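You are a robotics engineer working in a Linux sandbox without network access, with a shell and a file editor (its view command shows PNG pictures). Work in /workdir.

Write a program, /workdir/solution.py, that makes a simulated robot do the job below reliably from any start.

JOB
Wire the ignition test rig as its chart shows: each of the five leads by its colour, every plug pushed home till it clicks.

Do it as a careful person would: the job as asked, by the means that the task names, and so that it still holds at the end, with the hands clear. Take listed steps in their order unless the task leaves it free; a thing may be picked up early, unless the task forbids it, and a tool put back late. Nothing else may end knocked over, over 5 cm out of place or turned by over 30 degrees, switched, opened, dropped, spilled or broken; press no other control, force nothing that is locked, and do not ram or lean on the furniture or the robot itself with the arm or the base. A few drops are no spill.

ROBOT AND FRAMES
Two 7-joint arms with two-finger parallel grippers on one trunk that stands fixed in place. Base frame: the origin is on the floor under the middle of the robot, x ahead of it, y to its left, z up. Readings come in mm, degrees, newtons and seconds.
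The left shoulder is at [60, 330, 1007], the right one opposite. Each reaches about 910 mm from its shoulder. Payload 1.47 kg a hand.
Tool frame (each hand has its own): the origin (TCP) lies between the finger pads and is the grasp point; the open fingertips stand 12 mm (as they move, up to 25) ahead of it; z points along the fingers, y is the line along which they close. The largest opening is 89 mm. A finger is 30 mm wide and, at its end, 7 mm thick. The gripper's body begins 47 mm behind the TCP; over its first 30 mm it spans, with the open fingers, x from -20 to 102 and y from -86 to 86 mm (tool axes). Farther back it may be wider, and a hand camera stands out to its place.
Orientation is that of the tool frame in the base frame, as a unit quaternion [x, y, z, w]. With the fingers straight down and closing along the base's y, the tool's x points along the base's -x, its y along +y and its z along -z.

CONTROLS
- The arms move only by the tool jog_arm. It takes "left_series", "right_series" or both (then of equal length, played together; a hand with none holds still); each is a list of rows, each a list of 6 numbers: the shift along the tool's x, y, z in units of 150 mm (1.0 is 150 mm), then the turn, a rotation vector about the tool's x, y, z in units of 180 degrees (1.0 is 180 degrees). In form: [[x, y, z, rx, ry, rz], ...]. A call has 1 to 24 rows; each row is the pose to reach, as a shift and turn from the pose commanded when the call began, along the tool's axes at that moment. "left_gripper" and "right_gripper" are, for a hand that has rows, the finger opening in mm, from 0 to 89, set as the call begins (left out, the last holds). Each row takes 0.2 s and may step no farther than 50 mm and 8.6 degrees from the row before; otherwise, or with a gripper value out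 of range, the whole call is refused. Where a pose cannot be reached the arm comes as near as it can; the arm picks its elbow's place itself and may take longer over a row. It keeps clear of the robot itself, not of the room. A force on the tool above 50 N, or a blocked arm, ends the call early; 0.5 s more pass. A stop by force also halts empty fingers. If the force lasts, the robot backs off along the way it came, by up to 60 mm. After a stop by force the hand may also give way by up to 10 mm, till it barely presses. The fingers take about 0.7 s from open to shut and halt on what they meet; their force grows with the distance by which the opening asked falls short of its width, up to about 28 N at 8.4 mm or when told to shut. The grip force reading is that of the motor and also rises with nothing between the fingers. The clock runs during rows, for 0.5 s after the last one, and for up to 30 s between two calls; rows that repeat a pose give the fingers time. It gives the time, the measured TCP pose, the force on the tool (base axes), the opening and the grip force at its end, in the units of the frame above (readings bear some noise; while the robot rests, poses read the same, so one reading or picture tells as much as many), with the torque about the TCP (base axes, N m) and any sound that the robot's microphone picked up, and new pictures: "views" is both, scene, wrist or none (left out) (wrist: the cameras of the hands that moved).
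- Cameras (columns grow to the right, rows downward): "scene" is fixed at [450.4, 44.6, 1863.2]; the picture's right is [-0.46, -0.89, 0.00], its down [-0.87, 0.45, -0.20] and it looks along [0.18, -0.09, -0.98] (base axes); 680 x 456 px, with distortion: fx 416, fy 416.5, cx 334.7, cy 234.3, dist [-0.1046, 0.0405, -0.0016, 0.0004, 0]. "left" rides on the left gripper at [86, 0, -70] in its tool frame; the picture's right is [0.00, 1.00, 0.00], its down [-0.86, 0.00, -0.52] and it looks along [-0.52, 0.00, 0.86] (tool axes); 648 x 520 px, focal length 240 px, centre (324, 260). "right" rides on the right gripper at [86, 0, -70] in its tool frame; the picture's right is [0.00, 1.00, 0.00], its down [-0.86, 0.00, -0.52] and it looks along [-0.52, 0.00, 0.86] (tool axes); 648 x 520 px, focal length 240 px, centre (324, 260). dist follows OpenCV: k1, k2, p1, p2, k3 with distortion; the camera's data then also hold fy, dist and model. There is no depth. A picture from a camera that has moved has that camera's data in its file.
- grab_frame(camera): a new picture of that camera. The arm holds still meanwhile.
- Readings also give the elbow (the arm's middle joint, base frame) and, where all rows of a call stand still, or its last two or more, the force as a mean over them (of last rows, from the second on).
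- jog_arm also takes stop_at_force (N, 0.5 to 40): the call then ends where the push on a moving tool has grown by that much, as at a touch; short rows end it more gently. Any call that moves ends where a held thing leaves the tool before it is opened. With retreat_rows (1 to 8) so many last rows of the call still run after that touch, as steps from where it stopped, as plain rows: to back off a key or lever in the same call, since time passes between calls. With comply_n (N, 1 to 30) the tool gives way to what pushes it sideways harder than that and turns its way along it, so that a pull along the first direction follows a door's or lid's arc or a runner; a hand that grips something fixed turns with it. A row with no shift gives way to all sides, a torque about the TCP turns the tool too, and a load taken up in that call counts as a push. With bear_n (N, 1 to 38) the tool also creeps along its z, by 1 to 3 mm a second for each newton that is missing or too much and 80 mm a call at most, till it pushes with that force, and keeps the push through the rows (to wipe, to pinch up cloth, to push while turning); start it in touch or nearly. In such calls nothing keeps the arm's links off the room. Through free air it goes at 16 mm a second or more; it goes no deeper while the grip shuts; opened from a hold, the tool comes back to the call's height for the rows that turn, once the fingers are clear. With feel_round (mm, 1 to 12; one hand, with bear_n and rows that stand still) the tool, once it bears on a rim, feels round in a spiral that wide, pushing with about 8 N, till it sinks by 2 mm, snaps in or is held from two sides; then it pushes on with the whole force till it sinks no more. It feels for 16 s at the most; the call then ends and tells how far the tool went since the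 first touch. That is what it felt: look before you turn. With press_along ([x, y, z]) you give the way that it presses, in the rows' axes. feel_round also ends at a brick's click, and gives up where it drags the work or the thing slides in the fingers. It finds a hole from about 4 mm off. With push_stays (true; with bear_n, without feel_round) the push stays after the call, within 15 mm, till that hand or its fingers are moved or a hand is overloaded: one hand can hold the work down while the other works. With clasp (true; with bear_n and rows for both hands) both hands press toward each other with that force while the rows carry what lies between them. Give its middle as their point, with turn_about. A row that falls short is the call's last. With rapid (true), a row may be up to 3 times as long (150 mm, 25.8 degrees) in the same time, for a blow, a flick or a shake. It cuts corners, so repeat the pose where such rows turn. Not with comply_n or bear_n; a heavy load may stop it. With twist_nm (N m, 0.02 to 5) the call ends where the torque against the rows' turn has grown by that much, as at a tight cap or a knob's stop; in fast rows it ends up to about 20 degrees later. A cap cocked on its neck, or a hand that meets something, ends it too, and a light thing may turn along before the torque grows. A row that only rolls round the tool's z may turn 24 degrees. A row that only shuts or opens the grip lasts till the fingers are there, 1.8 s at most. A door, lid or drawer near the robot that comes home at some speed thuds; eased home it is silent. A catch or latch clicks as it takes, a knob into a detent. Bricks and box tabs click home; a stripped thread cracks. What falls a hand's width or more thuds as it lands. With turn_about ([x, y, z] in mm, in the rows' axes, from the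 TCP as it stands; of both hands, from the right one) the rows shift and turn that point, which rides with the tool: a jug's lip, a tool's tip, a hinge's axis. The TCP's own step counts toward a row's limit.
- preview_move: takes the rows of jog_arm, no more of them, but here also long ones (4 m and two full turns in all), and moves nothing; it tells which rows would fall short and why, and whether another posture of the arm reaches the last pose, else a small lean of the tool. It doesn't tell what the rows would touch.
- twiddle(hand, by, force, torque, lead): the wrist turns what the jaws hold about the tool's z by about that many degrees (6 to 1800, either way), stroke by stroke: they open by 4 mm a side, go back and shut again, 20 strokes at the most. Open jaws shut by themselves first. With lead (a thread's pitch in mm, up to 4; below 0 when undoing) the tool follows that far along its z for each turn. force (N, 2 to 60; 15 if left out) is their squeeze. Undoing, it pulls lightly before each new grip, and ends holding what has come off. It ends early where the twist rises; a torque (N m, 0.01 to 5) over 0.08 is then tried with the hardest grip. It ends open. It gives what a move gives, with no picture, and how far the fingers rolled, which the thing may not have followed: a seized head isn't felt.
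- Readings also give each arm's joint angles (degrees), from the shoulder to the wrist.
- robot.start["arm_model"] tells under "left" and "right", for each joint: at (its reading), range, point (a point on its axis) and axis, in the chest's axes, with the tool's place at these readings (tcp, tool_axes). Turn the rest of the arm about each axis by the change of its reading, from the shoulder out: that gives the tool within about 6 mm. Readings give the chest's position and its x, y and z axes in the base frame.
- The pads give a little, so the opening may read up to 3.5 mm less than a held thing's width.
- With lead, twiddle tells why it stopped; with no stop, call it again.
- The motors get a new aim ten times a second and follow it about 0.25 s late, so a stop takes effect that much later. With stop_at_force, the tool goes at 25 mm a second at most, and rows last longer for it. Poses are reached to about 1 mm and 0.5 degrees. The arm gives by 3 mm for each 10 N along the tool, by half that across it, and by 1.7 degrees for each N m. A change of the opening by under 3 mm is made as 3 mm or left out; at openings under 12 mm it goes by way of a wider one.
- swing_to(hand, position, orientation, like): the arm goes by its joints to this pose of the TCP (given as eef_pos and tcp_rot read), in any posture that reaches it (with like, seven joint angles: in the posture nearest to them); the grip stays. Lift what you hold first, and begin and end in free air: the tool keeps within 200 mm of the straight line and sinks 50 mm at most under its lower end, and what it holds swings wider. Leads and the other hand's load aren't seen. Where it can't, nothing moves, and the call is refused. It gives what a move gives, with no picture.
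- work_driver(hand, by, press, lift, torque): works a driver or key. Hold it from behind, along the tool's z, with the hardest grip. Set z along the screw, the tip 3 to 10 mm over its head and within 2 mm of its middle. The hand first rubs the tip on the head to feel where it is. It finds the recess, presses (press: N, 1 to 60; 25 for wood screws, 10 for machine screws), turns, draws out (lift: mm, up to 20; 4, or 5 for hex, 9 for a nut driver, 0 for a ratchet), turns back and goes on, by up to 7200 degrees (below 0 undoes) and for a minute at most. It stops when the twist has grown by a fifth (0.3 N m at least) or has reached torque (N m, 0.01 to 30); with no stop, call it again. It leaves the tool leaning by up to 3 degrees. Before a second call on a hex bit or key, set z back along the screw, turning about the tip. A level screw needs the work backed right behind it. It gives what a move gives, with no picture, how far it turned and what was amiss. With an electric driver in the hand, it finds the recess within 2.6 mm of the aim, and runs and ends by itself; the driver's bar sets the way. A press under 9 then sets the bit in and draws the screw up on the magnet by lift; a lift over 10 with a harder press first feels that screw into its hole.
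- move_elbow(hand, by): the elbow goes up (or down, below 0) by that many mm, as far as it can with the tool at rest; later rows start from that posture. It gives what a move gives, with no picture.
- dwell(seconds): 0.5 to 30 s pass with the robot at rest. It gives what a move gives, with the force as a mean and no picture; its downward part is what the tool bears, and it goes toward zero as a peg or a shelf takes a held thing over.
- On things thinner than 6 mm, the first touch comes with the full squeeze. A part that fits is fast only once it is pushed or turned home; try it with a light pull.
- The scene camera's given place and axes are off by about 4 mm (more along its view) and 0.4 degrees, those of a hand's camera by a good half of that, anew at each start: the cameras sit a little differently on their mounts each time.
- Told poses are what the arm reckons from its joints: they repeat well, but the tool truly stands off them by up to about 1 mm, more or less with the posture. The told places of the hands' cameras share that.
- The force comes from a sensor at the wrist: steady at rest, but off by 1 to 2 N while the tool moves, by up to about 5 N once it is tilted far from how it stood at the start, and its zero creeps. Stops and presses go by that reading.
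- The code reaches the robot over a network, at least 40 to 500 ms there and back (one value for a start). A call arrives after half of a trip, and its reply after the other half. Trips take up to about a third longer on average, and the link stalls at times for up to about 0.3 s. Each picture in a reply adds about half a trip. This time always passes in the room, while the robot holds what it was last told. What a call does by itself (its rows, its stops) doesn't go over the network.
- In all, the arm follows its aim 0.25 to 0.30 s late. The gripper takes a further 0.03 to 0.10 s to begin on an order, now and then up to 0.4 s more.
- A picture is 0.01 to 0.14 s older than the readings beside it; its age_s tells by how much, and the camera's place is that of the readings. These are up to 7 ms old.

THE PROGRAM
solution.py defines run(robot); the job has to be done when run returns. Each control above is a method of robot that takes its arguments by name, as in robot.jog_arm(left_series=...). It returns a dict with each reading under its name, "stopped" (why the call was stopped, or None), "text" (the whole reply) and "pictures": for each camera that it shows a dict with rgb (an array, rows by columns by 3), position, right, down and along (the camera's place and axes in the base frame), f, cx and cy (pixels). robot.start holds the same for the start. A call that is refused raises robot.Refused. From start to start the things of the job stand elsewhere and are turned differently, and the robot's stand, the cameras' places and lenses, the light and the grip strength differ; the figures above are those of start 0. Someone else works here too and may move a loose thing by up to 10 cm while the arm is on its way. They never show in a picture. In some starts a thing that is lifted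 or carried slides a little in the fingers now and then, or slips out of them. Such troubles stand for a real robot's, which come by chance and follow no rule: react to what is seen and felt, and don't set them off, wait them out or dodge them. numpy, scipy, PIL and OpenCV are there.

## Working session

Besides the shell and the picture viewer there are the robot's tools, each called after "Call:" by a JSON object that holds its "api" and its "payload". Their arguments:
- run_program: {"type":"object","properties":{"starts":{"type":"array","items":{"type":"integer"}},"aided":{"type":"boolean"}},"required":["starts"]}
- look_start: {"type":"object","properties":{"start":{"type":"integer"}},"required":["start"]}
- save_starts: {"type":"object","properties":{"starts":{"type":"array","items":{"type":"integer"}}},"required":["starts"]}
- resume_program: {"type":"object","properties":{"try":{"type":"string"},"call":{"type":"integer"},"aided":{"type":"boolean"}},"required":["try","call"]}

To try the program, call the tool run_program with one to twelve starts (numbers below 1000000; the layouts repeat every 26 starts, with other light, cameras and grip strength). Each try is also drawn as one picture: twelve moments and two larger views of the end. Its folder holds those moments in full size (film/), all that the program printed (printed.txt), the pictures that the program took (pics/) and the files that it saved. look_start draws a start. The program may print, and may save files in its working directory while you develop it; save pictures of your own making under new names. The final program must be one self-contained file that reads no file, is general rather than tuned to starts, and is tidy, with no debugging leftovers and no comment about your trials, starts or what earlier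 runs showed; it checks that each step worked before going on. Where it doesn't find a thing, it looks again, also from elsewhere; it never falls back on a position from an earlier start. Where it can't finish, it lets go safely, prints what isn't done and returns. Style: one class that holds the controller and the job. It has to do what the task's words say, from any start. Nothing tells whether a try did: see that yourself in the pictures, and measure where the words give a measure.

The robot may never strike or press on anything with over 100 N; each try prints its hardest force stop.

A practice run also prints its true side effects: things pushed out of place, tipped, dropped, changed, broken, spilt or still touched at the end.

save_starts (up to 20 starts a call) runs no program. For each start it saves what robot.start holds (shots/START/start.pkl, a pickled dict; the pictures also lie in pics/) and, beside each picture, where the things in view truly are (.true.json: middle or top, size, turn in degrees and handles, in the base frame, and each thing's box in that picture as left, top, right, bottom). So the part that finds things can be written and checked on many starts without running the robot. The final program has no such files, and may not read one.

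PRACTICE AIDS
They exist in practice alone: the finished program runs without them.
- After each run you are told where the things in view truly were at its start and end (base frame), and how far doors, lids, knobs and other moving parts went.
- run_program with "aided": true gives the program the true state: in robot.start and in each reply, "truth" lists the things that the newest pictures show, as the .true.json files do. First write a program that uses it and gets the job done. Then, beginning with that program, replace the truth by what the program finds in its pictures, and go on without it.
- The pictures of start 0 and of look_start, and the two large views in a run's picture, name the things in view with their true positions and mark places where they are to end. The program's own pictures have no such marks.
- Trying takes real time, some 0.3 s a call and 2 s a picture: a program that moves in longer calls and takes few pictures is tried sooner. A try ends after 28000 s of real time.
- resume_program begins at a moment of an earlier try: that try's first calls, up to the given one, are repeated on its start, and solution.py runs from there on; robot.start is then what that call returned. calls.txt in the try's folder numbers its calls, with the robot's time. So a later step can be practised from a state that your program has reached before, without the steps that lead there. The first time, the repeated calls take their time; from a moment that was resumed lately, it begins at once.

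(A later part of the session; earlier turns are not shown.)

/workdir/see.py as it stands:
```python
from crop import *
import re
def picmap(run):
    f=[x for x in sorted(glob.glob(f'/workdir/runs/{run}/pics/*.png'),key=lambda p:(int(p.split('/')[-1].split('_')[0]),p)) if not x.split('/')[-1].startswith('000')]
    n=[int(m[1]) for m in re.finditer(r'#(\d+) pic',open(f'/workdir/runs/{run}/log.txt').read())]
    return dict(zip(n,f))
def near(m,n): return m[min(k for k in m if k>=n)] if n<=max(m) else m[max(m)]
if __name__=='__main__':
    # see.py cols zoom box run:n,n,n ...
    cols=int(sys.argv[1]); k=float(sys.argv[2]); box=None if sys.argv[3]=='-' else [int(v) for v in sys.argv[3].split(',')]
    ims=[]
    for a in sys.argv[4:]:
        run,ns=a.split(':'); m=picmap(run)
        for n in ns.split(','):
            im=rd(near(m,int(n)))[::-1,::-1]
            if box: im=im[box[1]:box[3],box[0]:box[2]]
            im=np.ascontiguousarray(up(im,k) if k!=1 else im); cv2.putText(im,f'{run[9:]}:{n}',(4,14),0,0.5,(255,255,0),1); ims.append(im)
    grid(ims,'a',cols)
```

Call:
{"api": "run_program", "payload": {"starts": [25,3,0,10]}}

```text
start 25: the program ran to its end; ended at 614 s after 263 calls; force stops 0; side effects: none; picture: runs/011_start25/film.png
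truly, at the start (base frame, mm): black lead middle [449.0, 50.0, 742.0]; black plug middle [444.0, 325.0, 746.0], turned 1.0 degrees; black plug middle [452.0, -224.0, 746.0], turned -179.0 degrees; blue lead middle [500.0, -111.0, 742.0]; blue plug middle [483.0, 136.0, 746.0], turned 4.0 degrees; blue plug middle [516.0, -359.0, 746.0], turned -176.0 degrees; red lead middle [542.0, 211.0, 742.0]; red plug middle [546.0, 437.0, 746.0], turned -2.0 degrees; red plug middle [535.0, -14.0, 746.0], turned 178.0 degrees; green lead middle [603.0, 15.0, 742.0]; green plug middle [586.0, 242.0, 746.0], turned 4.0 degrees; green plug middle [618.0, -212.0, 746.0], turned -176.0 degrees; yellow lead middle [617.0, 184.0, 743.0]; yellow plug middle [600.0, 377.0, 746.0], turned 5.0 degrees; yellow plug middle [634.0, -10.0, 746.0], turned -175.0 degrees
truly, at the end (base frame, mm): black lead middle [540.0, -35.0, 755.0]; black plug middle [662.0, 125.0, 777.0], turned 142.0 degrees; black plug middle [662.0, -200.0, 777.0], turned -123.0 degrees; blue lead middle [546.0, 26.0, 756.0]; blue plug middle [662.0, 165.0, 777.0], turned -93.0 degrees; blue plug middle [662.0, -108.0, 777.0], turned 88.0 degrees; red lead middle [562.0, -106.0, 756.0]; red plug middle [662.0, -17.0, 777.0], turned -70.0 degrees; red plug middle [662.0, -244.0, 777.0], turned -90.0 degrees; green lead middle [552.0, 162.0, 756.0]; green plug middle [662.0, 278.0, 777.0], turned -116.0 degrees; green plug middle [662.0, 47.0, 777.0], turned -97.0 degrees; yellow lead middle [564.0, 280.0, 759.0]; yellow plug middle [662.0, 370.0, 777.0], turned -154.0 degrees; yellow plug middle [662.0, 205.0, 777.0], turned -90.0 degrees; orange shop t-shirt middle [708.0, -567.0, 784.0], its own corners (two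 of the hem, then the upper outer ends) [[700.0, -473.0, 743.0], [726.0, -577.0, 742.0], [579.0, -486.0, 752.0], [767.0, -498.0, 741.0]], the middle of its top edge [676.0, -677.0, 745.0], 12% lying open
seated 10

start 3: the program ran to its end; ended at 857 s after 426 calls; force stops 5, the hardest at 69 N; side effects: none; picture: runs/011_start3/film.png
truly, at the start (base frame, mm): black lead middle [421.0, 65.0, 742.0]; black plug middle [433.0, 339.0, 746.0], turned -3.0 degrees; black plug middle [407.0, -209.0, 746.0], turned 177.0 degrees; blue lead middle [460.0, -100.0, 742.0]; blue plug middle [444.0, 148.0, 746.0], turned -2.0 degrees; blue plug middle [486.0, -347.0, 746.0], turned -174.0 degrees; red lead middle [472.0, 230.0, 742.0]; red plug middle [438.0, 453.0, 746.0], turned 8.0 degrees; red plug middle [504.0, 7.0, 746.0], turned -172.0 degrees; green lead middle [555.0, -88.0, 742.0]; green plug middle [539.0, 139.0, 746.0], turned 3.0 degrees; green plug middle [568.0, -315.0, 746.0], turned -177.0 degrees; yellow lead middle [572.0, 183.0, 743.0]; yellow plug middle [571.0, 378.0, 746.0], turned 0.0 degrees; yellow plug middle [571.0, -11.0, 746.0], turned 180.0 degrees
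truly, at the end (base frame, mm): black lead middle [494.0, -83.0, 753.0]; black plug middle [609.0, 75.0, 777.0], turned -95.0 degrees; black plug middle [612.0, -250.0, 777.0], turned -91.0 degrees; blue lead middle [505.0, -70.0, 749.0]; blue plug middle [588.0, 99.0, 747.0], turned -67.0 degrees; blue plug middle [612.0, -158.0, 777.0], turned 89.0 degrees; red lead middle [508.0, -165.0, 760.0]; red plug middle [612.0, -67.0, 777.0], turned -85.0 degrees; red plug middle [612.0, -294.0, 777.0], turned 90.0 degrees; green lead middle [522.0, 81.0, 763.0]; green plug middle [612.0, 228.0, 777.0], turned -91.0 degrees; green plug middle [612.0, -3.0, 777.0], turned -93.0 degrees; yellow lead middle [515.0, 233.0, 758.0]; yellow plug middle [612.0, 320.0, 777.0], turned -94.0 degrees; yellow plug middle [612.0, 155.0, 777.0], turned -90.0 degrees; orange shop t-shirt middle [658.0, -616.0, 784.0], its own corners (two of the hem, then the upper outer ends) [[650.0, -523.0, 743.0], [676.0, -627.0, 742.0], [529.0, -536.0, 752.0], [717.0, -548.0, 741.0]], the middle of its top edge [626.0, -727.0, 745.0], 12% lying open
Not done: no blue plug is home in socket 4 from the left.
Not done: no blue plug is home in socket 8 from the left.
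seated 8

start 0: the program ran to its end; ended at 698 s after 337 calls; force stops 1, the hardest at 50 N; side effects: none; picture: runs/011_start0/film.png
truly, at the start (base frame, mm): black lead middle [558.0, 85.0, 742.0]; black plug middle [546.0, 359.0, 746.0], turned 2.0 degrees; black plug middle [568.0, -189.0, 746.0], turned -178.0 degrees; blue lead middle [679.0, -78.0, 742.0]; blue plug middle [689.0, 170.0, 746.0], turned -3.0 degrees; blue plug middle [667.0, -326.0, 746.0], turned 177.0 degrees; red lead middle [612.0, 133.0, 742.0]; red plug middle [611.0, 359.0, 746.0], turned 0.0 degrees; red plug middle [611.0, -92.0, 746.0], turned 180.0 degrees; green lead middle [634.0, -244.0, 743.0]; green plug middle [709.0, -34.0, 746.0], turned 74.0 degrees; green plug middle [610.0, -467.0, 746.0], turned 176.0 degrees; yellow lead middle [643.0, 2.0, 743.0]; yellow plug middle [641.0, 195.0, 746.0], turned -7.0 degrees; yellow plug middle [669.0, -190.0, 746.0], turned -175.0 degrees
truly, at the end (base frame, mm): black lead middle [642.0, -110.0, 756.0]; black plug middle [712.0, 25.0, 777.0], turned 90.0 degrees; black plug middle [712.0, -300.0, 777.0], turned 89.0 degrees; blue lead middle [615.0, -61.0, 754.0]; blue plug middle [712.0, 65.0, 777.0], turned -95.0 degrees; blue plug middle [712.0, -208.0, 777.0], turned 104.0 degrees; red lead middle [641.0, -192.0, 756.0]; red plug middle [712.0, -117.0, 777.0], turned 89.0 degrees; red plug middle [712.0, -344.0, 777.0], turned 94.0 degrees; green lead middle [636.0, 18.0, 754.0]; green plug middle [712.0, 178.0, 777.0], turned 127.0 degrees; green plug middle [712.0, -53.0, 777.0], turned -162.0 degrees; yellow lead middle [660.0, 145.0, 761.0]; yellow plug middle [711.0, 270.0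, 777.0], turned -103.0 degrees; yellow plug middle [712.0, 105.0, 777.0], turned -90.0 degrees
seated 10

start 10: the program ran to its end; ended at 675 s after 277 calls; force stops 0; side effects: none; picture: runs/011_start10/film.png
truly, at the start (base frame, mm): black lead middle [563.0, 46.0, 742.0]; black plug middle [574.0, 320.0, 746.0], turned -2.0 degrees; black plug middle [550.0, -228.0, 746.0], turned 178.0 degrees; blue lead middle [505.0, -115.0, 742.0]; blue plug middle [489.0, 133.0, 746.0], turned 3.0 degrees; blue plug middle [519.0, -363.0, 746.0], turned -177.0 degrees; red lead middle [606.0, 250.0, 743.0]; red plug middle [660.0, 469.0, 746.0], turned -14.0 degrees; red plug middle [548.0, 32.0, 747.0], turned -169.0 degrees; green lead middle [590.0, -95.0, 743.0]; green plug middle [638.0, 124.0, 747.0], turned 72.0 degrees; green plug middle [580.0, -319.0, 746.0], turned -178.0 degrees; yellow lead middle [617.0, 142.0, 743.0]; yellow plug middle [593.0, 334.0, 747.0], turned 99.0 degrees; yellow plug middle [623.0, -53.0, 746.0], turned 179.0 degrees
truly, at the end (base frame, mm): black lead middle [578.0, 0.0, 752.0]; black plug middle [662.0, 125.0, 777.0], turned 131.0 degrees; black plug middle [662.0, -200.0, 777.0], turned -168.0 degrees; blue lead middle [547.0, 25.0, 756.0]; blue plug middle [662.0, 165.0, 777.0], turned 80.0 degrees; blue plug middle [662.0, -108.0, 777.0], turned 95.0 degrees; red lead middle [591.0, -87.0, 759.0]; red plug middle [662.0, -17.0, 777.0], turned -102.0 degrees; red plug middle [662.0, -243.0, 777.0], turned 89.0 degrees; green lead middle [600.0, 122.0, 762.0]; green plug middle [662.0, 278.0, 777.0], turned -90.0 degrees; green plug middle [661.0, 47.0, 777.0], turned -89.0 degrees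; yellow lead middle [587.0, 253.0, 756.0]; yellow plug middle [662.0, 370.0, 777.0], turned -90.0 degrees; yellow plug middle [662.0, 205.0, 777.0], turned 90.0 degrees; orange shop t-shirt middle [708.0, -566.0, 784.0], its own corners (two of the hem, then the upper outer ends) [[700.0, -473.0, 743.0], [726.0, -577.0, 742.0], [579.0, -486.0, 752.0], [767.0, -498.0, 741.0]], the middle of its top edge [676.0, -677.0, 745.0], 12% lying open
seated 10
```

```bash
cd /workdir && python3 summ.py '011_*'
```

```text
== 011_start0 t 698 | seated 10
  #24 blue(-35,205,87 q0.85 c[0, 0]) l>3 H:q0.89 L-10 z22. t1.8 OK
  #42 blue(-58,-302,-95 q0.80 c[0, 1]) r>7 H:q0.87 L5 z20.6 t-1.3 OK
  #60 yellow(-83,231,83 q0.85 c[0, 0]) l>0 H:q0.89 z19.1 t0.2 OK
  #77 green(-62,32,59 q0.83 c[2, 0]) l>1 H:q0.87 z19.1 t-3.8 t-2.5 OK
  #100 green(-144,-179,-83 q0.83 c[0, 49]) r>5 H:q0.88 c[0, 60] NOGRIP
  #109 yellow(-83,-19,-73 q0.86 c[0, 0]) r>2 H:q0.89 z19.1 DOWN
  #123 yellow(-198,22,-56 q0.86 c[0, 0]) l>2 H:q0.88 z19.1 t0.9 OK
  #140 green(-145,-140,-82 q0.84 c[0, 215]) r>5 H:q0.87 c[0, 205] NOGRIP
  #149 green(-145,-140,-82 q0.84 c[0, 208]) r>5 H:q0.87 G-13 c[0, 160] NOGRIP
  #158 black(-178,395,92 q0.82 c[0, 0]) l>4 H:q0.86 z19.1 t0.6 OK
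  #176 black(-153,-150,-90 q0.70 c[282, 0]) r>8 H:q0.73 c[311, 0] NOGRIP
  #185 black(-152,-150,-89 q0.69 c[288, 0]) r>8 H:q0.69 G-13 c[300, 0] NOGRIP
  #194 red(-116,-53,-77 q0.83 c[0, 119]) r>9 H:q0.83 c[0, 100] z22.7 t0.1 OK
  #211 red(-148,63,84 q0.54 c[163, 0]) r>6 H:q0.54 c[192, 0]  o3.6 STOP(stopped in row 1 (right hand): the force on the tool passed ) NOGRIP
  #224 black(-152,-151,-91 q0.67 c[273, 0]) r>8 H:q0.69 G21 c[19, 0] COMB H:q0.69 FAIL
  #234 t482 l [-148.9  190.6  240.8    5.2    0.5   -0. ] F[-0.1, 0.6, 0.3] o24.4 | r [-150.1 -190.7  239.7   -4.9    0.    -0.3] F[0.7, -0.1, 0.3] o23.9 gripper=24.0 gripper=24.0 ['heard: thud', 'stops
  #234 green(-196,-146,-148 q0.85 c[3, 0]) r>5 H:q0.86 z19.1 t-2.8 OK
  #252 black(-152,-188,-78 q0.76 c[101, 0]) r>8 H:q0.83 c[112, 0] z22.5 t0.0 OK
  #269 red(-99,58,77 q0.82 c[80, 63]) r>6 H:q0.87 c[60, 86] COMB H:q0.87 c[64, 119]  o10.5 NOGRIP
  #288 red(-97,58,74 q0.84 c[155, 31]) l>6 H:q0.86 G-13 c[151, 40] COMB H:q0.87 G-13 c[141, 41] z22.6 DOWN
  #308 red(-150,-67,6 q0.71 c[46, 0]) r>6 H:q0.79 c[57, 0] z23.2 t-6.3 OK
  #324 CHECK_SEATS [] TAKE[5]
== 011_start10 t 675 | seated 10
  #24 red(-15,402,76 q0.84 c[0, 0]) l>6 H:q0.87 z19.1 t-0.9 OK
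  #42 red(-129,-35,-75 q0.82 c[31, 0]) r>9 H:q0.85 c[95, 0] z22.9 t-0.5 OK
  #59 yellow(-32,-117,-4 q0.69 c[0, 0]) l>2 H:q0.70 z19.1 DOWN
  #73 green(-104,-334,-93 q0.79 c[0, 0]) r>5 TOW H:q0.87 z19.1 t0.3 OK
  #92 green(-130,-133,72 q0.55 c[46, 43]) l>1 H:q0.59 c[70, 32] COMB H:q0.59 FAIL
  #103 yellow(-73,-18,46 q0.82 c[14, 0]) l>2 H:q0.85 G-13 c[13, 0] z23. DOWN
  #117 green(-114,-98,62 q0.84 c[161, 217]) l>1 H:q0.87 c[174, 185] COMB H:q0.87 FAIL
  #127 yellow(-69,41,36 q0.87 c[0, 0]) l>2 H:q0.89 z19.1 t-1.2 OK
  #144 yellow(-79,122,24 q0.85 c[15, 0]) l>0 H:q0.88 c[66, 0] z23. t-2.6 OK
  #161 green(-134,-47,96 q0.85 c[0, 37]) l>1 H:q0.88 c[0, 86] z23.9 t-3.6 OK
  #178 black(-110,-237,-95 q0.71 c[0, 0]) r>8 H:q0.80 z19.1 t-1.7 t-1.7 OK
  #200 black(-107,217,78 q0.61? c[157, 0]) l>4 H:q0.83 c[161, 0]  o0.8 NOGRIP
  #211 black(-82,210,74 q0.68 c[0, 0]) l>4 H:q0.83 NOGRIP
  #220 black(-83,211,74 q0.67 c[0, 0]) l>4 H:q0.84 G-13 z19.1 t-1.6 OK
  #237 blue(-155,-424,-87 q0.83 c[0, 0]) r>7 H:q0.88 z19.1 t0.3 OK
  #254 blue(-188,129,82 q0.83 c[0, 0]) l>3 H:q0.88 z19.1 t-0.9 OK
  #270 CHECK_SEATS []
== 011_start25 t 614 | seated 10
  #24 yellow(-75,312,94 q0.86 c[0, 0]) l>0 TOW H:q0.90 z19.1 t0.9 OK
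  #42 yellow(-108,1,-65 q0.86 c[0, 6]) r>2 H:q0.88 c[0, 14] z23.5 DOWN
  #56 yellow(-137,130,-26 q0.86 c[51, 36]) l>2 H:q0.89 c[52, 44] COMB H:q0.89 c[50, 44] z22.3 t7.2 t9.4 t6.3 MISS DOWN
  #90 yellow(-173,297,-17 q0.84 c[0, 0]) l>2 H:q0.88 z19.1 t-1.7 OK
  #107 green(-88,177,93 q0.76 c[0, 0]) l>1 H:q0.80? c[63, 19] COMB H:q0.86 z19.1 t-0.6 OK
  #129 green(-84,-162,-70 q0.79 c[0, 0]) r>5 H:q0.87 z19.1 t0.3 OK
  #146 red(-129,371,89 q0.86 c[0, 0]) l>6 H:q0.87 z19.1 t-0.2 OK
  #164 red(-142,-146,-125 q0.80 c[0, 0]) r>9 H:q0.85 z19.1 t-0.0 OK
  #182 blue(-159,-420,-86 q0.82 c[0, 0]) r>7 H:q0.87 z19.1 t-0.4 OK
  #199 blue(-211,134,103 q0.84 c[59, 0]) l>3 H:q0.88 c[89, 0] z23.2 t-0.8 OK
  #217 black(-232,260,90 q0.79 c[0, 0]) l>4 H:q0.84 z19.1 t0.1 OK
  #234 black(-223,-320,-91 q0.77 c[0, 0]) r>8 H:q0.76 z19.1 t-1.1 OK
  #250 CHECK_SEATS [] TAKE[5]
== 011_start3 t 857 | seated 8
  #24 green(-85,122,94 q0.80 c[0, 0]) l>1 H:q0.87 z19.1 t0.4 OK
  #41 yellow(-53,363,89 q0.86 c[0, 0]) l>0 H:q0.89 L-5 z20.6 t1.4 OK
  #58 yellow(-69,8,-61 q0.86 c[0, 0]) r>2 H:q0.88 z19.1 t3.1 OK
  #75 green(-104,-132,-73 q0.82 c[0, 0]) r>5 H:q0.87 z19.1 t-1.4 OK
  #92 red(-187,438,98 q0.85 c[0, 0]) l>6 H:q0.87 z19.1 t1.1 OK
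  #110 red(-131,-44,-110 q0.82 c[0, 0]) r>9 H:q0.74 c[57, 0] z23.1 t-0.8 OK
  #128 blue(-134,-389,-97 q0.83 c[0, 0]) r>7 H:q0.88 z19.1 t1.9 OK
  #145 blue(-180,83,64 q0.68 c[1, 56]) l>3 H:q0.74 c[0, 58] NOGRIP
  #154 blue(-170,85,78 q0.76 c[92, 0]) l>3 H:q0.80 G-13 c[61, 0] z22.8
  #166 blue(-163,72,68 q0.54 c[0, 0]) r>3 H:q0.60 G-13 z19.1 DOWN
  #180 t437 l [-194.2  313.1  249.8    7.4   -0.3    0.1] F[-0.4, -3.3, 1.3] o22.3 | r [-119.6   -7.   158.1    1.     1.2    4.2] F[12.7, 28.4, -16.1] o25.9 gripper=24.0 gripper=24.0 ['stops so far: 1,
  #180 blue(-92,56,9 q0.86 c[0, 0]) l>3 STOP(stopped in row 2 (right hand): the force on the tool passed ) H:q0.86 FAIL
  #184 t440 l [-181.4  281.7  242.1    7.1   -0.6    0.1] F[0.1, -4.1, -0.5] o22.3 | r [-122.2  -16.2  164.2    3.7    3.9    7.7] F[17.4, 29.4, -22.1] o25.2 gripper=24.0 gripper=24.0 ['stops so far: 3,
  #184 LAY_ANEW [BLUE] TAKE[7] STOP(stopped in row 3 (right hand): the force on the tool passed ) POP  o0.0
  #191 CHECK_SEATS [] TAKE[1]  o0.0 TAKE[5]
  #209 green(-102,172,15 q0.82 c[0, 110]) l>1 H:q0.88 c[0, 128] z22.9 t-2.0 OK
  #226 black(-192,325,88 q0.77 c[0, 0]) l>4 H:q0.84 z19.1 t1.5 OK
  #243 black(-217,-269,-64 q0.79 c[0, 0]) r>8 H:q0.81 z19.1 t-1.0 OK STOP(stopped in row 3 (right hand): the force on the tool passed )
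  #260 blue(-93,57,9 q0.79 c[52, 6]) r>3 H:q0.70 c[50, 13] COMB H:q0.70 FAIL
  #271 blue(-51,76,15 q0.84 c[0, 0]) l>3 H:q0.89 c[0, 90] NOGRIP
  #280 blue(-51,77,15 q0.85 c[0, 0]) r>3 H:q0.88 G-13 c[0, 94] NOGRIP
  #288 blue(-52,77,16 q0.85 c[0, 0]) l>3 H:q0.88 c[0, 92] COMB H:q0.88 c[0, 89] NOGRIP
  #299 blue(-51,77,16 q0.84 c[0, 0]) r>3 H:q0.88 G-21 c[0, 83] NOGRIP
  #308 blue(-52,77,16 q0.85 c[0, 0]) l>3 H:q0.88 G-13 c[0, 73] NOGRIP
  #317 blue(-52,77,16 q0.85 c[0, 0]) r>3 H:q0.88 L10 G4 c[0, 85] NOGRIP
  #326 blue(-52,76,15 q0.85 c[1, 0]) l>3 H:q0.88 c[0, 63] NOGRIP
  #335 blue(-52,76,15 q0.85 c[0, 0]) r>3 H:q0.88 G-21 c[0, 41] NOGRIP
  #344 blue(-51,76,15 q0.85 c[0, 0]) l>3 H:q0.88 G-13 c[0, 66] NOGRIP
  #353 blue(-52,76,16 q0.85 c[0, 0]) r>3 H:q0.87 c[0, 90] NOGRIP
  #362 blue(-52,76,15 q0.85 c[0, 0]) l>3 H:q0.88 L10 G4 c[0, 87] NOGRIP
  #371 blue(-52,77,16 q0.85 c[0, 0]) r>3 H:q0.88 G-21 c[0, 27] NOGRIP
  #380 blue(-51,77,16 q0.85 c[0, 0]) l>3 H:q0.88 G-13 c[0, 49] NOGRIP
  #388 blue(-51,77,15 q0.85 c[0, 0]) r>3 H:q0.88 L10 G4 c[0, 82] NOGRIP
  #397 blue(-51,77,16 q0.85 c[0, 0]) l>3 H:q0.89 c[0, 75] NOGRIP
  #406 blue(-52,77,16 q0.85 c[0, 0]) r>3 H:q0.88 G-21 c[0, 39]  o6.1 NOGRIP
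```

```bash
cd /workdir && cat > lg.py <<'E'
import sys,re
run,a,b=sys.argv[1],int(sys.argv[2]),int(sys.argv[3]); n=0
for l in open(f'/workdir/runs/{run}/log.txt'):
    m=re.search(r'#(\d+) ',l)
    if m: n=int(m[1])
    s=re.sub(r' +',' ',l.strip())
    if a<=n<=b and not re.match(r'(> (hover|pick_up|close_on|survey|deliver|push_home|comb)|< (pick_up|deliver|carry_out|put_down|comb)|= |#\d+ pic)',s):
        s=re.sub(r"'stops so far[^']*',? ?",'',s).replace('gripper=','g').replace('t_force=','f').replace(' []','')
        s=re.sub(r'\{hand=.*','',s) if s.startswith('< hover') else s
        print(s[:int(sys.argv[4]) if len(sys.argv)>4 else 200])
E
python3 lg.py 011_start3 145 190; python3 lg.py 011_start3 250 260; python3 see.py 3 1 - 011_start3:149,158,170,181,183,186
```

```text
#145 t364 l [-149.5 190.2 240.6 5.2 0.1 -0.2] F[0.6, -0.7, 0.7] o24.5 | r [-149.4 -189.7 240.3 -5.1 -0.3 -0. ] F[0.2, 0.2, 0.2] o24.5 g24.0 g24.0
< survey [blue(-180,83,64 q0.68 c[1, 56]) black(-192,324,87 q0.76 c[0, 0]) black(-218,-221,-94 q0.76 c[0, 0])]
> carry_out [{plug=blue(-180,83,64 q0.68 c[1, 56]) hand=left socket=3 tow=[] cost=7.8}]
#148 t369 l [-183.6 78.2 102.3 63.8 0.3 0.3] F[0.6, 0.0, 0.5] o24.5 | r [-224.2 -432.8 260. -9.8 0.2 -0.1] F[0.1, 0.0, 0.1] o24.5 g24.0 g24.0
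< hover [blue(-179,84,64 q0.74 c[0, 58]) 
#150 t371 l [-181.8 77.9 45.2 63.8 -0.3 -0.1] F[0.2, 0.0, 0.3] o24.5 g24.0
#151 t372 l [-181.5 77.9 35. 64.2 0.2 -0.3] F[0.8, -0.6, 1.5] o24.5 f2.5
#152 t374 l [-181.4 77.8 35. 64.2 0.1 -0.2] F[0.7, -0.4, 1.4] o24.5 g24.0
#153 t376 l [-182. 78. 124.6 64.2 0.1 -0.2] F[0.3, -0.2, 0.6] o24.5
< close_on None
#154 t378 l [-149.2 190.2 240.8 5.2 -0.3 0.1] F[0.5, -0.3, 0.4] o24.5 | r [-149.6 -190.2 240.4 -5.2 -0. 0.1] F[0.5, -0.1, 0.3] o24.5 g24.0 g24.0
< survey [blue(-170,85,78 q0.76 c[92, 0]) black(-217,-221,-92 q0.77 c[0, 0]) black(-192,325,87 q0.77 c[0, 0])]
> carry_out [{plug=blue(-170,85,78 q0.76 c[92, 0]) hand=left socket=3 tow=[] cost=11.2}]
#157 t383 l [-173.3 72.2 103. 77.6 -0. 0. ] F[0.5, -0.4, 0.6] o24.5 | r [-224.5 -432.8 259.6 -9.8 0.1 0.1] F[0.4, -0.1, 0.0] o24.5 g24.0 g24.0
< hover [blue(-170,86,78 q0.80 c[92, 0]) 
#159 t385 l [-172.1 73.4 45.2 78.2 -0. 0. ] F[0.4, -0.5, 0.5] o24.5 g24.0
#160 t388 l [-172.6 72.7 29.3 78.2 -0. 0. ] F[0.7, -0.3, 0.4] o24.5 f2.5
#161 t389 l [-172.6 72.7 29.4 78.2 -0. 0. ] F[0.4, -0.5, 0.3] o24.5
#162 t391 l [-172.6 72.7 29.3 78.2 -0. 0. ] F[0.8, -0.5, 0.4] o13.0 g0.0
< close_on [-13. 0. 22.8]
#163 t397 l [-140.9 85.6 97.9 22.8 0.7 -0.7] F[3.4, -2.7, -0.3] o2.5 f6
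#164 t399 l [-141.5 86.1 98. 22.8 0.3 -0.3] F[0.7, -0.4, 0.5] o22.3 g22.0
#165 t400 l [-141.7 86.1 124.6 22.8 0.5 -0.6] F[0.7, -0.2, 0.7] o22.3
#166 t403 l [-150.3 190.4 240.3 5.1 -0. 0. ] F[0.3, -0.1, 0.3] o22.3 | r [-150. -189.6 240. -5.2 0.2 -0.1] F[0.0, -0.1, 0.4] o24.5 g24.0 g24.0
< survey [blue(-163,72,68 q0.54 c[0, 0]) black(-218,-221,-93 q0.76 c[0, 0]) black(-192,324,87 q0.76 c[0, 0])]
> carry_out [{plug=blue(-163,72,68 q0.54 c[0, 0]) hand=right socket=3 tow=[] cost=9.3}]
#169 t407 l [-223.8 406.5 259.3 9.9 0.1 -0.1] F[0.6, 0.0, 0.3] o22.3 | r [-169.9 60. 103.3 68.3 0.1 0.3] F[0.4, -0.1, 0.3] o24.5 g24.0 g24.0
< hover [blue(-162,74,68 q0.60 c[0, 0]) 
#171 t410 r [-166.8 61. 44.6 67.8 -0.1 -0.2] F[0.4, -0.1, 0.4] o24.5 g24.0
#172 t412 r [-166.9 61.2 25. 67.8 0. -0.2] F[0.4, -0.2, 0.6] o24.5 f2.5
#173 t414 r [-166.9 61.2 25. 67.8 0. -0.2] F[0.3, -0.2, 0.4] o24.5
#174 t415 r [-167.2 61.5 25. 67.8 -0. 0. ] F[0.3, -0.1, 0.4] o13.0 g0.0
< close_on [-13. 0. 19.1]
#175 t423 r [-130.6 91.1 93.9 9. 0.1 -0.2] F[2.4, -2.2, -0.9] o13.0 f6
> put_down [right [-13. 0. 19.1] blue [-167.2 61.5 25. 67.8 -0. 0. ]]
#176 t429 r [-107.6 55.7 33.7 0.3 0.1 -0.2] F[0.1, -0.2, 0.0] o13.0 f6
#177 t432 r [-105.3 54.9 24.9 -0.3 -0.3 0.1] F[0.1, 0.1, 0.5] o13.0 f3
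#178 t433 r [-105.3 54.9 24.9 -0.4 -0.3 0.1] F[0.2, -0.4, 0.1] o21.6 g22.0
#179 t435 r [-105.2 54.7 125.4 -0.3 -0.3 0.1] F[0.3, -0.3, 0.1] o21.6
#180 t437 l [-194.2 313.1 249.8 7.4 -0.3 0.1] F[-0.4, -3.3, 1.3] o22.3 | r [-119.6 -7. 158.1 1. 1.2 4.2] F[12.7, 28.4, -16.1] o25.9 g24.0 g24.0 ['stopped in row 4 (right hand): the force on the tool p
< survey [blue(-92,56,9 q0.86 c[0, 0]) black(-192,321,86 q0.68 c[0, 0]) black(-217,-206,-87 q0.51 c[0, 0])]
> carry_out [{plug=blue(-92,56,9 q0.86 c[0, 0]) hand=left socket=3 tow=[] cost=2.8}]
#183 t439 l [-186.8 305. 243.8 8.1 -0.6 -0.1] F[1.2, 0.9, -0.1] o22.3 | r [-122.9 -6.3 159.4 2.7 2.6 6.4] F[13.0, 24.8, -16.8] o25.6 g24.0 g24.0 ['stopped in row 2 (right hand): the force on the tool 
< hover [blue(-92,56,9 q0.86 c[0, 0]) None]
#184 t440 l [-181.4 281.7 242.1 7.1 -0.6 0.1] F[0.1, -4.1, -0.5] o22.3 | r [-122.2 -16.2 164.2 3.7 3.9 7.7] F[17.4, 29.4, -22.1] o25.2 g24.0 g24.0 ['stopped in row 2 (right hand): the force on the too
< survey [blue(-91,56,9 q0.85 c[0, 0]) black(-191,320,87 q0.72 c[0, 0])]
> lay_anew [blue]
> take_seated [7]
#187 t443 l [-191.2 321.9 246.9 8.9 -0.4 -0.3] F[1.9, 2.1, 0.1] o22.3 | r [-115.8 -17. 162.4 6.2 3.4 9. ] F[7.8, 23.9, -14.7] o23.0 g22.0 g22.0 ['stopped in row 3 (right hand): the force on the tool p
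#188 t445 r [-113.8 -18.9 157.2 6.5 3.3 9.3] F[4.9, 15.4, -6.7] o22.7 f4
#189 t447 r [-111.9 -26.6 158. 5.7 3.3 8.7] F[0.3, -0.1, 0.1] o0.0 g0.0 ['heard: pop', ]
< take_seated right
#190 t449 r [-111.9 -26.6 158. 5.7 3.3 8.7] F[0.1, -0.1, 0.2] o22.0 g22.0
#250 t580 r [-220.6 -264.1 25. -63.1 -0.1 0.1] F[0.1, 0.3, 0.6] o22.3
#251 t582 r [-220.5 -264.1 25.2 -63.1 -0.1 0.1] F[0.1, -0.1, 0.6] o13.0 g0.0
< close_on [-6. 0. 19.1]
#252 t595 r [ -44.2 -262.2 56.1 0.2 -0.3 0.1] F[0.3, 0.0, -0.1] o13.0 f6
~ held_tilt -1.0
~ held_middle [-0.0 None] [-6.4 -0. 19.1]
#254 t597 r [ -43.6 -262.8 55.1 0.3 0.1 -0.2] F[0.3, 0.0, -0.2] o13.0 f6
#255 t598 r [ -41.4 -263.4 56.6 -0.4 0.3 0.2] F[0.3, 0.1, -0.2] o13.0 f6
#256 t602 r [ -25.5 -262.8 55.9 0.4 -0.3 -0.2] F[-5.9, -0.7, 2.3] o13.0 f8
#257 t606 r [ -18.2 -262.6 55.1 0.4 -1.6 -0.5] F[-25.4, -3.0, 8.5] o13.0 f22 ['heard: snap', ]
< push_home True
#258 t608 r [ -18.2 -262.6 55.1 0.3 -1.7 -0.5] F[0.2, 0.0, 0.1] o21.6 g22.0
#259 t609 r [ -13.4 -263.2 91.2 0.1 -1.6 -0.1] F[-0.6, -0.1, 0.7] o21.6 ['stopped in row 3 (right hand): the force on the tool passed its limit at 50 N (the readings are from after the stop); the comm
#260 t612 l [-150.2 190.2 240.2 5.2 0.1 -0. ] F[0.4, -0.3, 1.1] o24.5 | r [-151.6 -191.1 238.6 -4.9 0.2 -0.2] F[0.4, 0.0, 0.2] o24.5 g24.0 g24.0
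```

View /workdir/v/a.png

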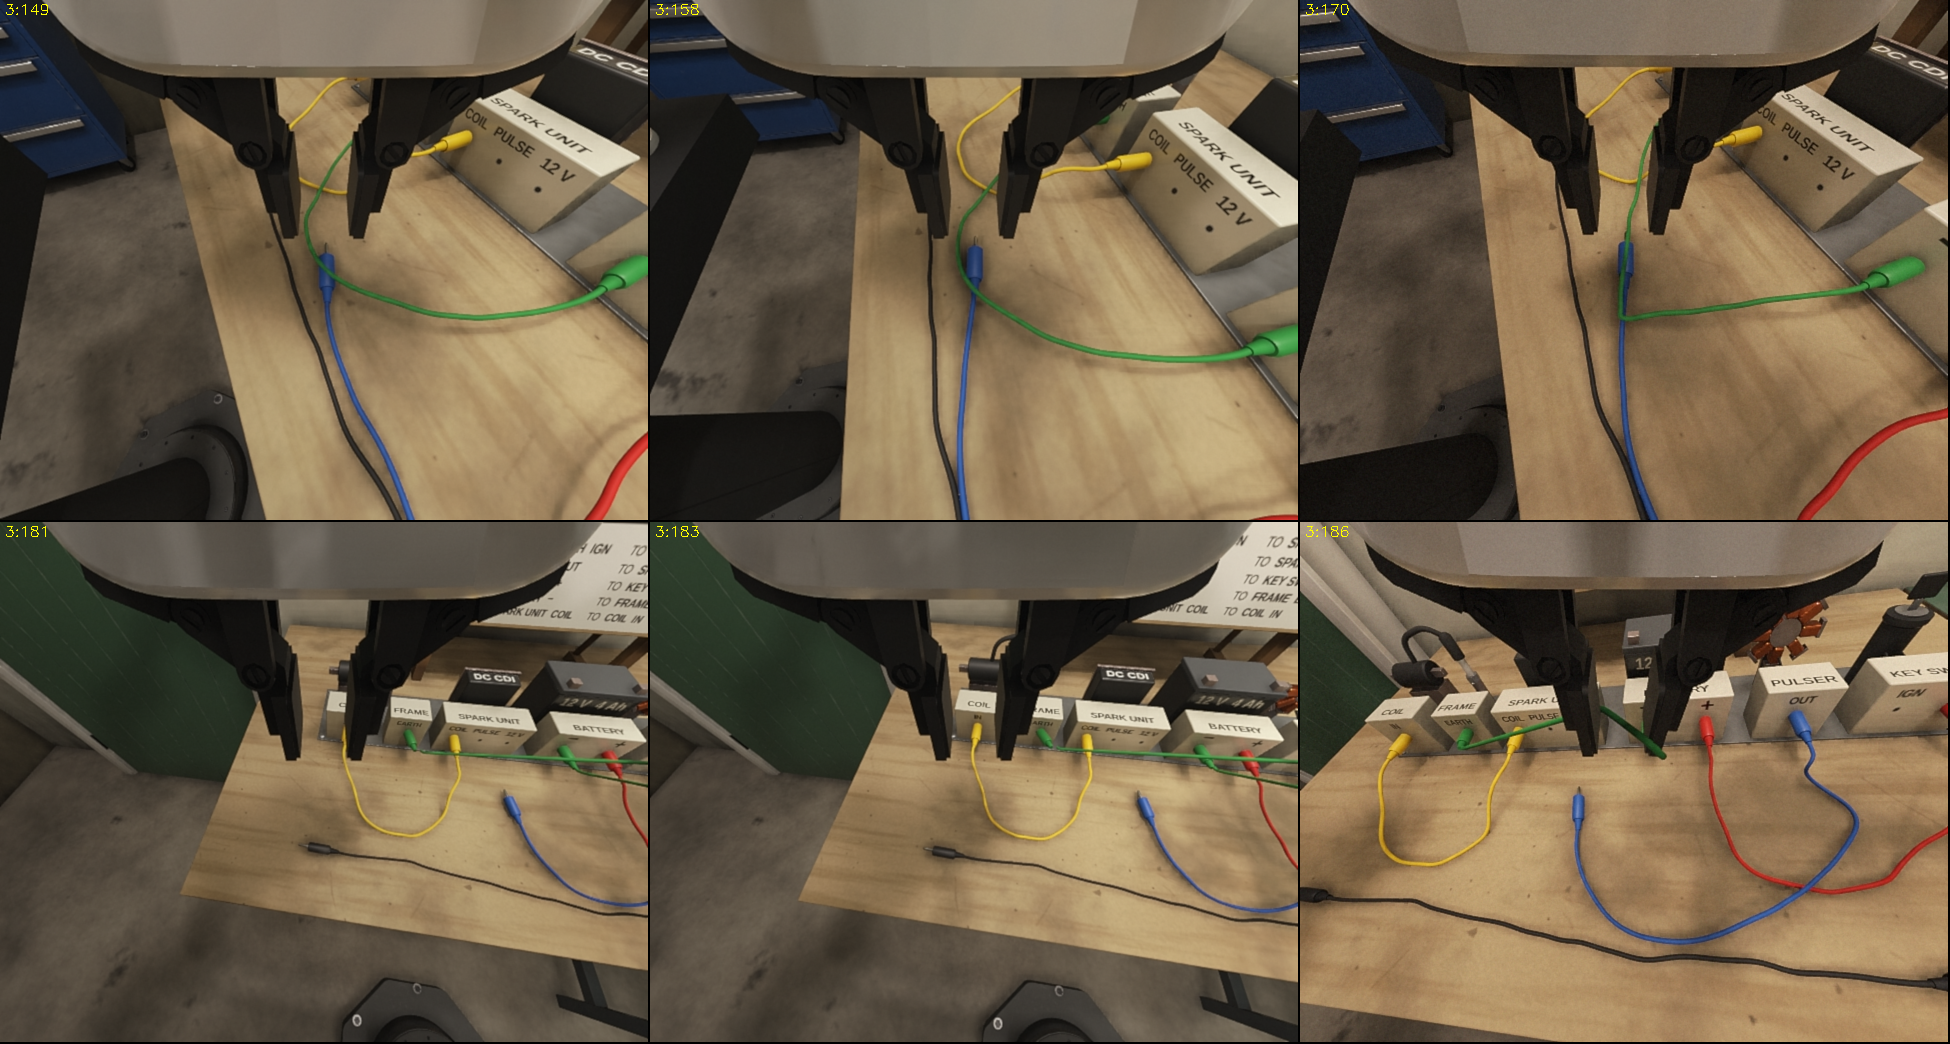

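```bash
cd /workdir && python3 lg.py 011_start0 211 234 170; python3 see.py 6 1.2 204,130,464,380 011_start0:104,144,180,215,228,232,273,278,292,297,312 011_start3:264,269,275,410 011_start10:63,96,101,121,125,204,215,224 011_start25:60
```

```text
#211 t436 l [-150.4 189.7 239.9 4.9 0.1 -0. ] F[-0.2, 0.6, 0.4] o24.4 | r [-150.6 -190.5 239.7 -5.2 -0. 0.3] F[1.0, -0.2, 0.4] o24.8 g24.0 g24.0
< survey [red(-148,63,84 q0.54 c[163, 0]) green(-141,-140,-83 q0.83 c[14, 186]) black(-153,-151,-91 q0.67 c[259, 0])]
> carry_out [{plug=red(-148,63,84 q0.54 c[163, 0]) hand=right socket=6 tow=[] cost=14.1}]
#214 t442 l [-323.5 456.7 260. 10. -0.2 0.1] F[0.0, 0.6, 0.5] o24.4 | r [-150. -33.2 178.1 -177.2 -0.2 0.3] F[1.0, -0.3, -0.2] o24.8 g24.0 g24.0
#215 t446 r [-148.3 57.5 103.3 -276.3 -0.2 -0. ] F[0.8, -0.3, 0.2] o24.8 g24.0
< hover [red(-147,61,87 q0.54 c[191, 0]) 
#217 t448 r [-147.4 55.8 45. -272.9 -0.2 -0. ] F[0.6, -0.1, -0.1] o24.8 g24.0
#218 t450 r [-147.7 54.9 30. -272.9 0.4 -0.2] F[0.4, 0.1, 0.8] o24.8 f2.5
#219 t451 r [-147.7 54.9 30. -272.9 0.4 -0.2] F[0.6, 0.2, 0.7] o24.8
#220 t452 r [-145.9 54.2 31.4 -272.9 0.6 -0.4] F[-0.3, 0.9, 1.8] o3.6 g0.0 ['stopped in row 1 (right hand): the force on the tool passed its limit at 50 N (the readings a
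#221 t454 r [-142.1 53. 33.8 -272.9 0.4 -0.9] F[0.6, -0.3, 0.1] o23.9 g24.0
#222 t455 r [-144.4 52.1 125.3 -272.9 0.4 -0.9] F[0.7, -0.2, 0.1] o23.9
< close_on None
#223 t461 l [-149.6 190. 240.8 4.9 -0.1 0.1] F[0.0, 0.7, 0.1] o24.4 | r [-147.9 -101.9 198.3 -102.4 0.3 -0.4] F[0.7, -0.2, 0.3] o23.9 g24.0 g24.0
#224 t464 r [-150. -189.8 240. -5. -0. 0.1] F[0.7, 0.1, -0.2] o23.9 g24.0
< survey [red(-151,81,84 q0.82 c[6, 95]) green(-140,-139,-83 q0.83 c[123, 186]) black(-152,-151,-91 q0.67 c[273, 0])]
> carry_out [{plug=black(-152,-151,-91 q0.67 c[273, 0]) hand=right socket=8 tow=[] cost=15.6}]
#227 t468 l [-324.7 457.1 258.1 9.9 0.3 -0.3] F[0.0, 0.3, 0.1] o24.4 | r [-152.6 -171.3 103.4 -91.1 0.1 -0.1] F[0.6, -0.1, 0.1] o23.9 g24.0 g24.0
< hover [black(-152,-151,-91 q0.69 c[297, 0]) 
#229 t470 r [-150.3 -103.2 60.4 -91.1 0.1 -0.1] F[1.0, -0.1, 0.2] o23.9 g24.0
#230 t475 r [-152.1 -173.2 31.5 -90.9 -0.3 -0. ] F[1.3, 2.4, 0.2] o23.9 f4
#231 t477 r [-152.2 -172.8 101.2 -90.9 -0.2 -0. ] F[1.5, 3.4, -0.6] o23.9
#232 t478 l [-324. 456.7 259.8 9.8 -0.1 0.1] F[-0.1, 0.6, 0.1] o24.4 | r [-151.8 -172. 103.4 -90.9 -0.2 -0. ] F[1.2, 2.6, -0.3] o23.9 g24.0 g24.0
< hover [black(-152,-151,-91 q0.69 c[297, 0]) None]
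#234 t482 l [-148.9 190.6 240.8 5.2 0.5 -0. ] F[-0.1, 0.6, 0.3] o24.4 | r [-150.1 -190.7 239.7 -4.9 0. -0.3] F[0.7, -0.1, 0.3] o23.9 g24.0 g24.0 ['heard: thud', ]
```

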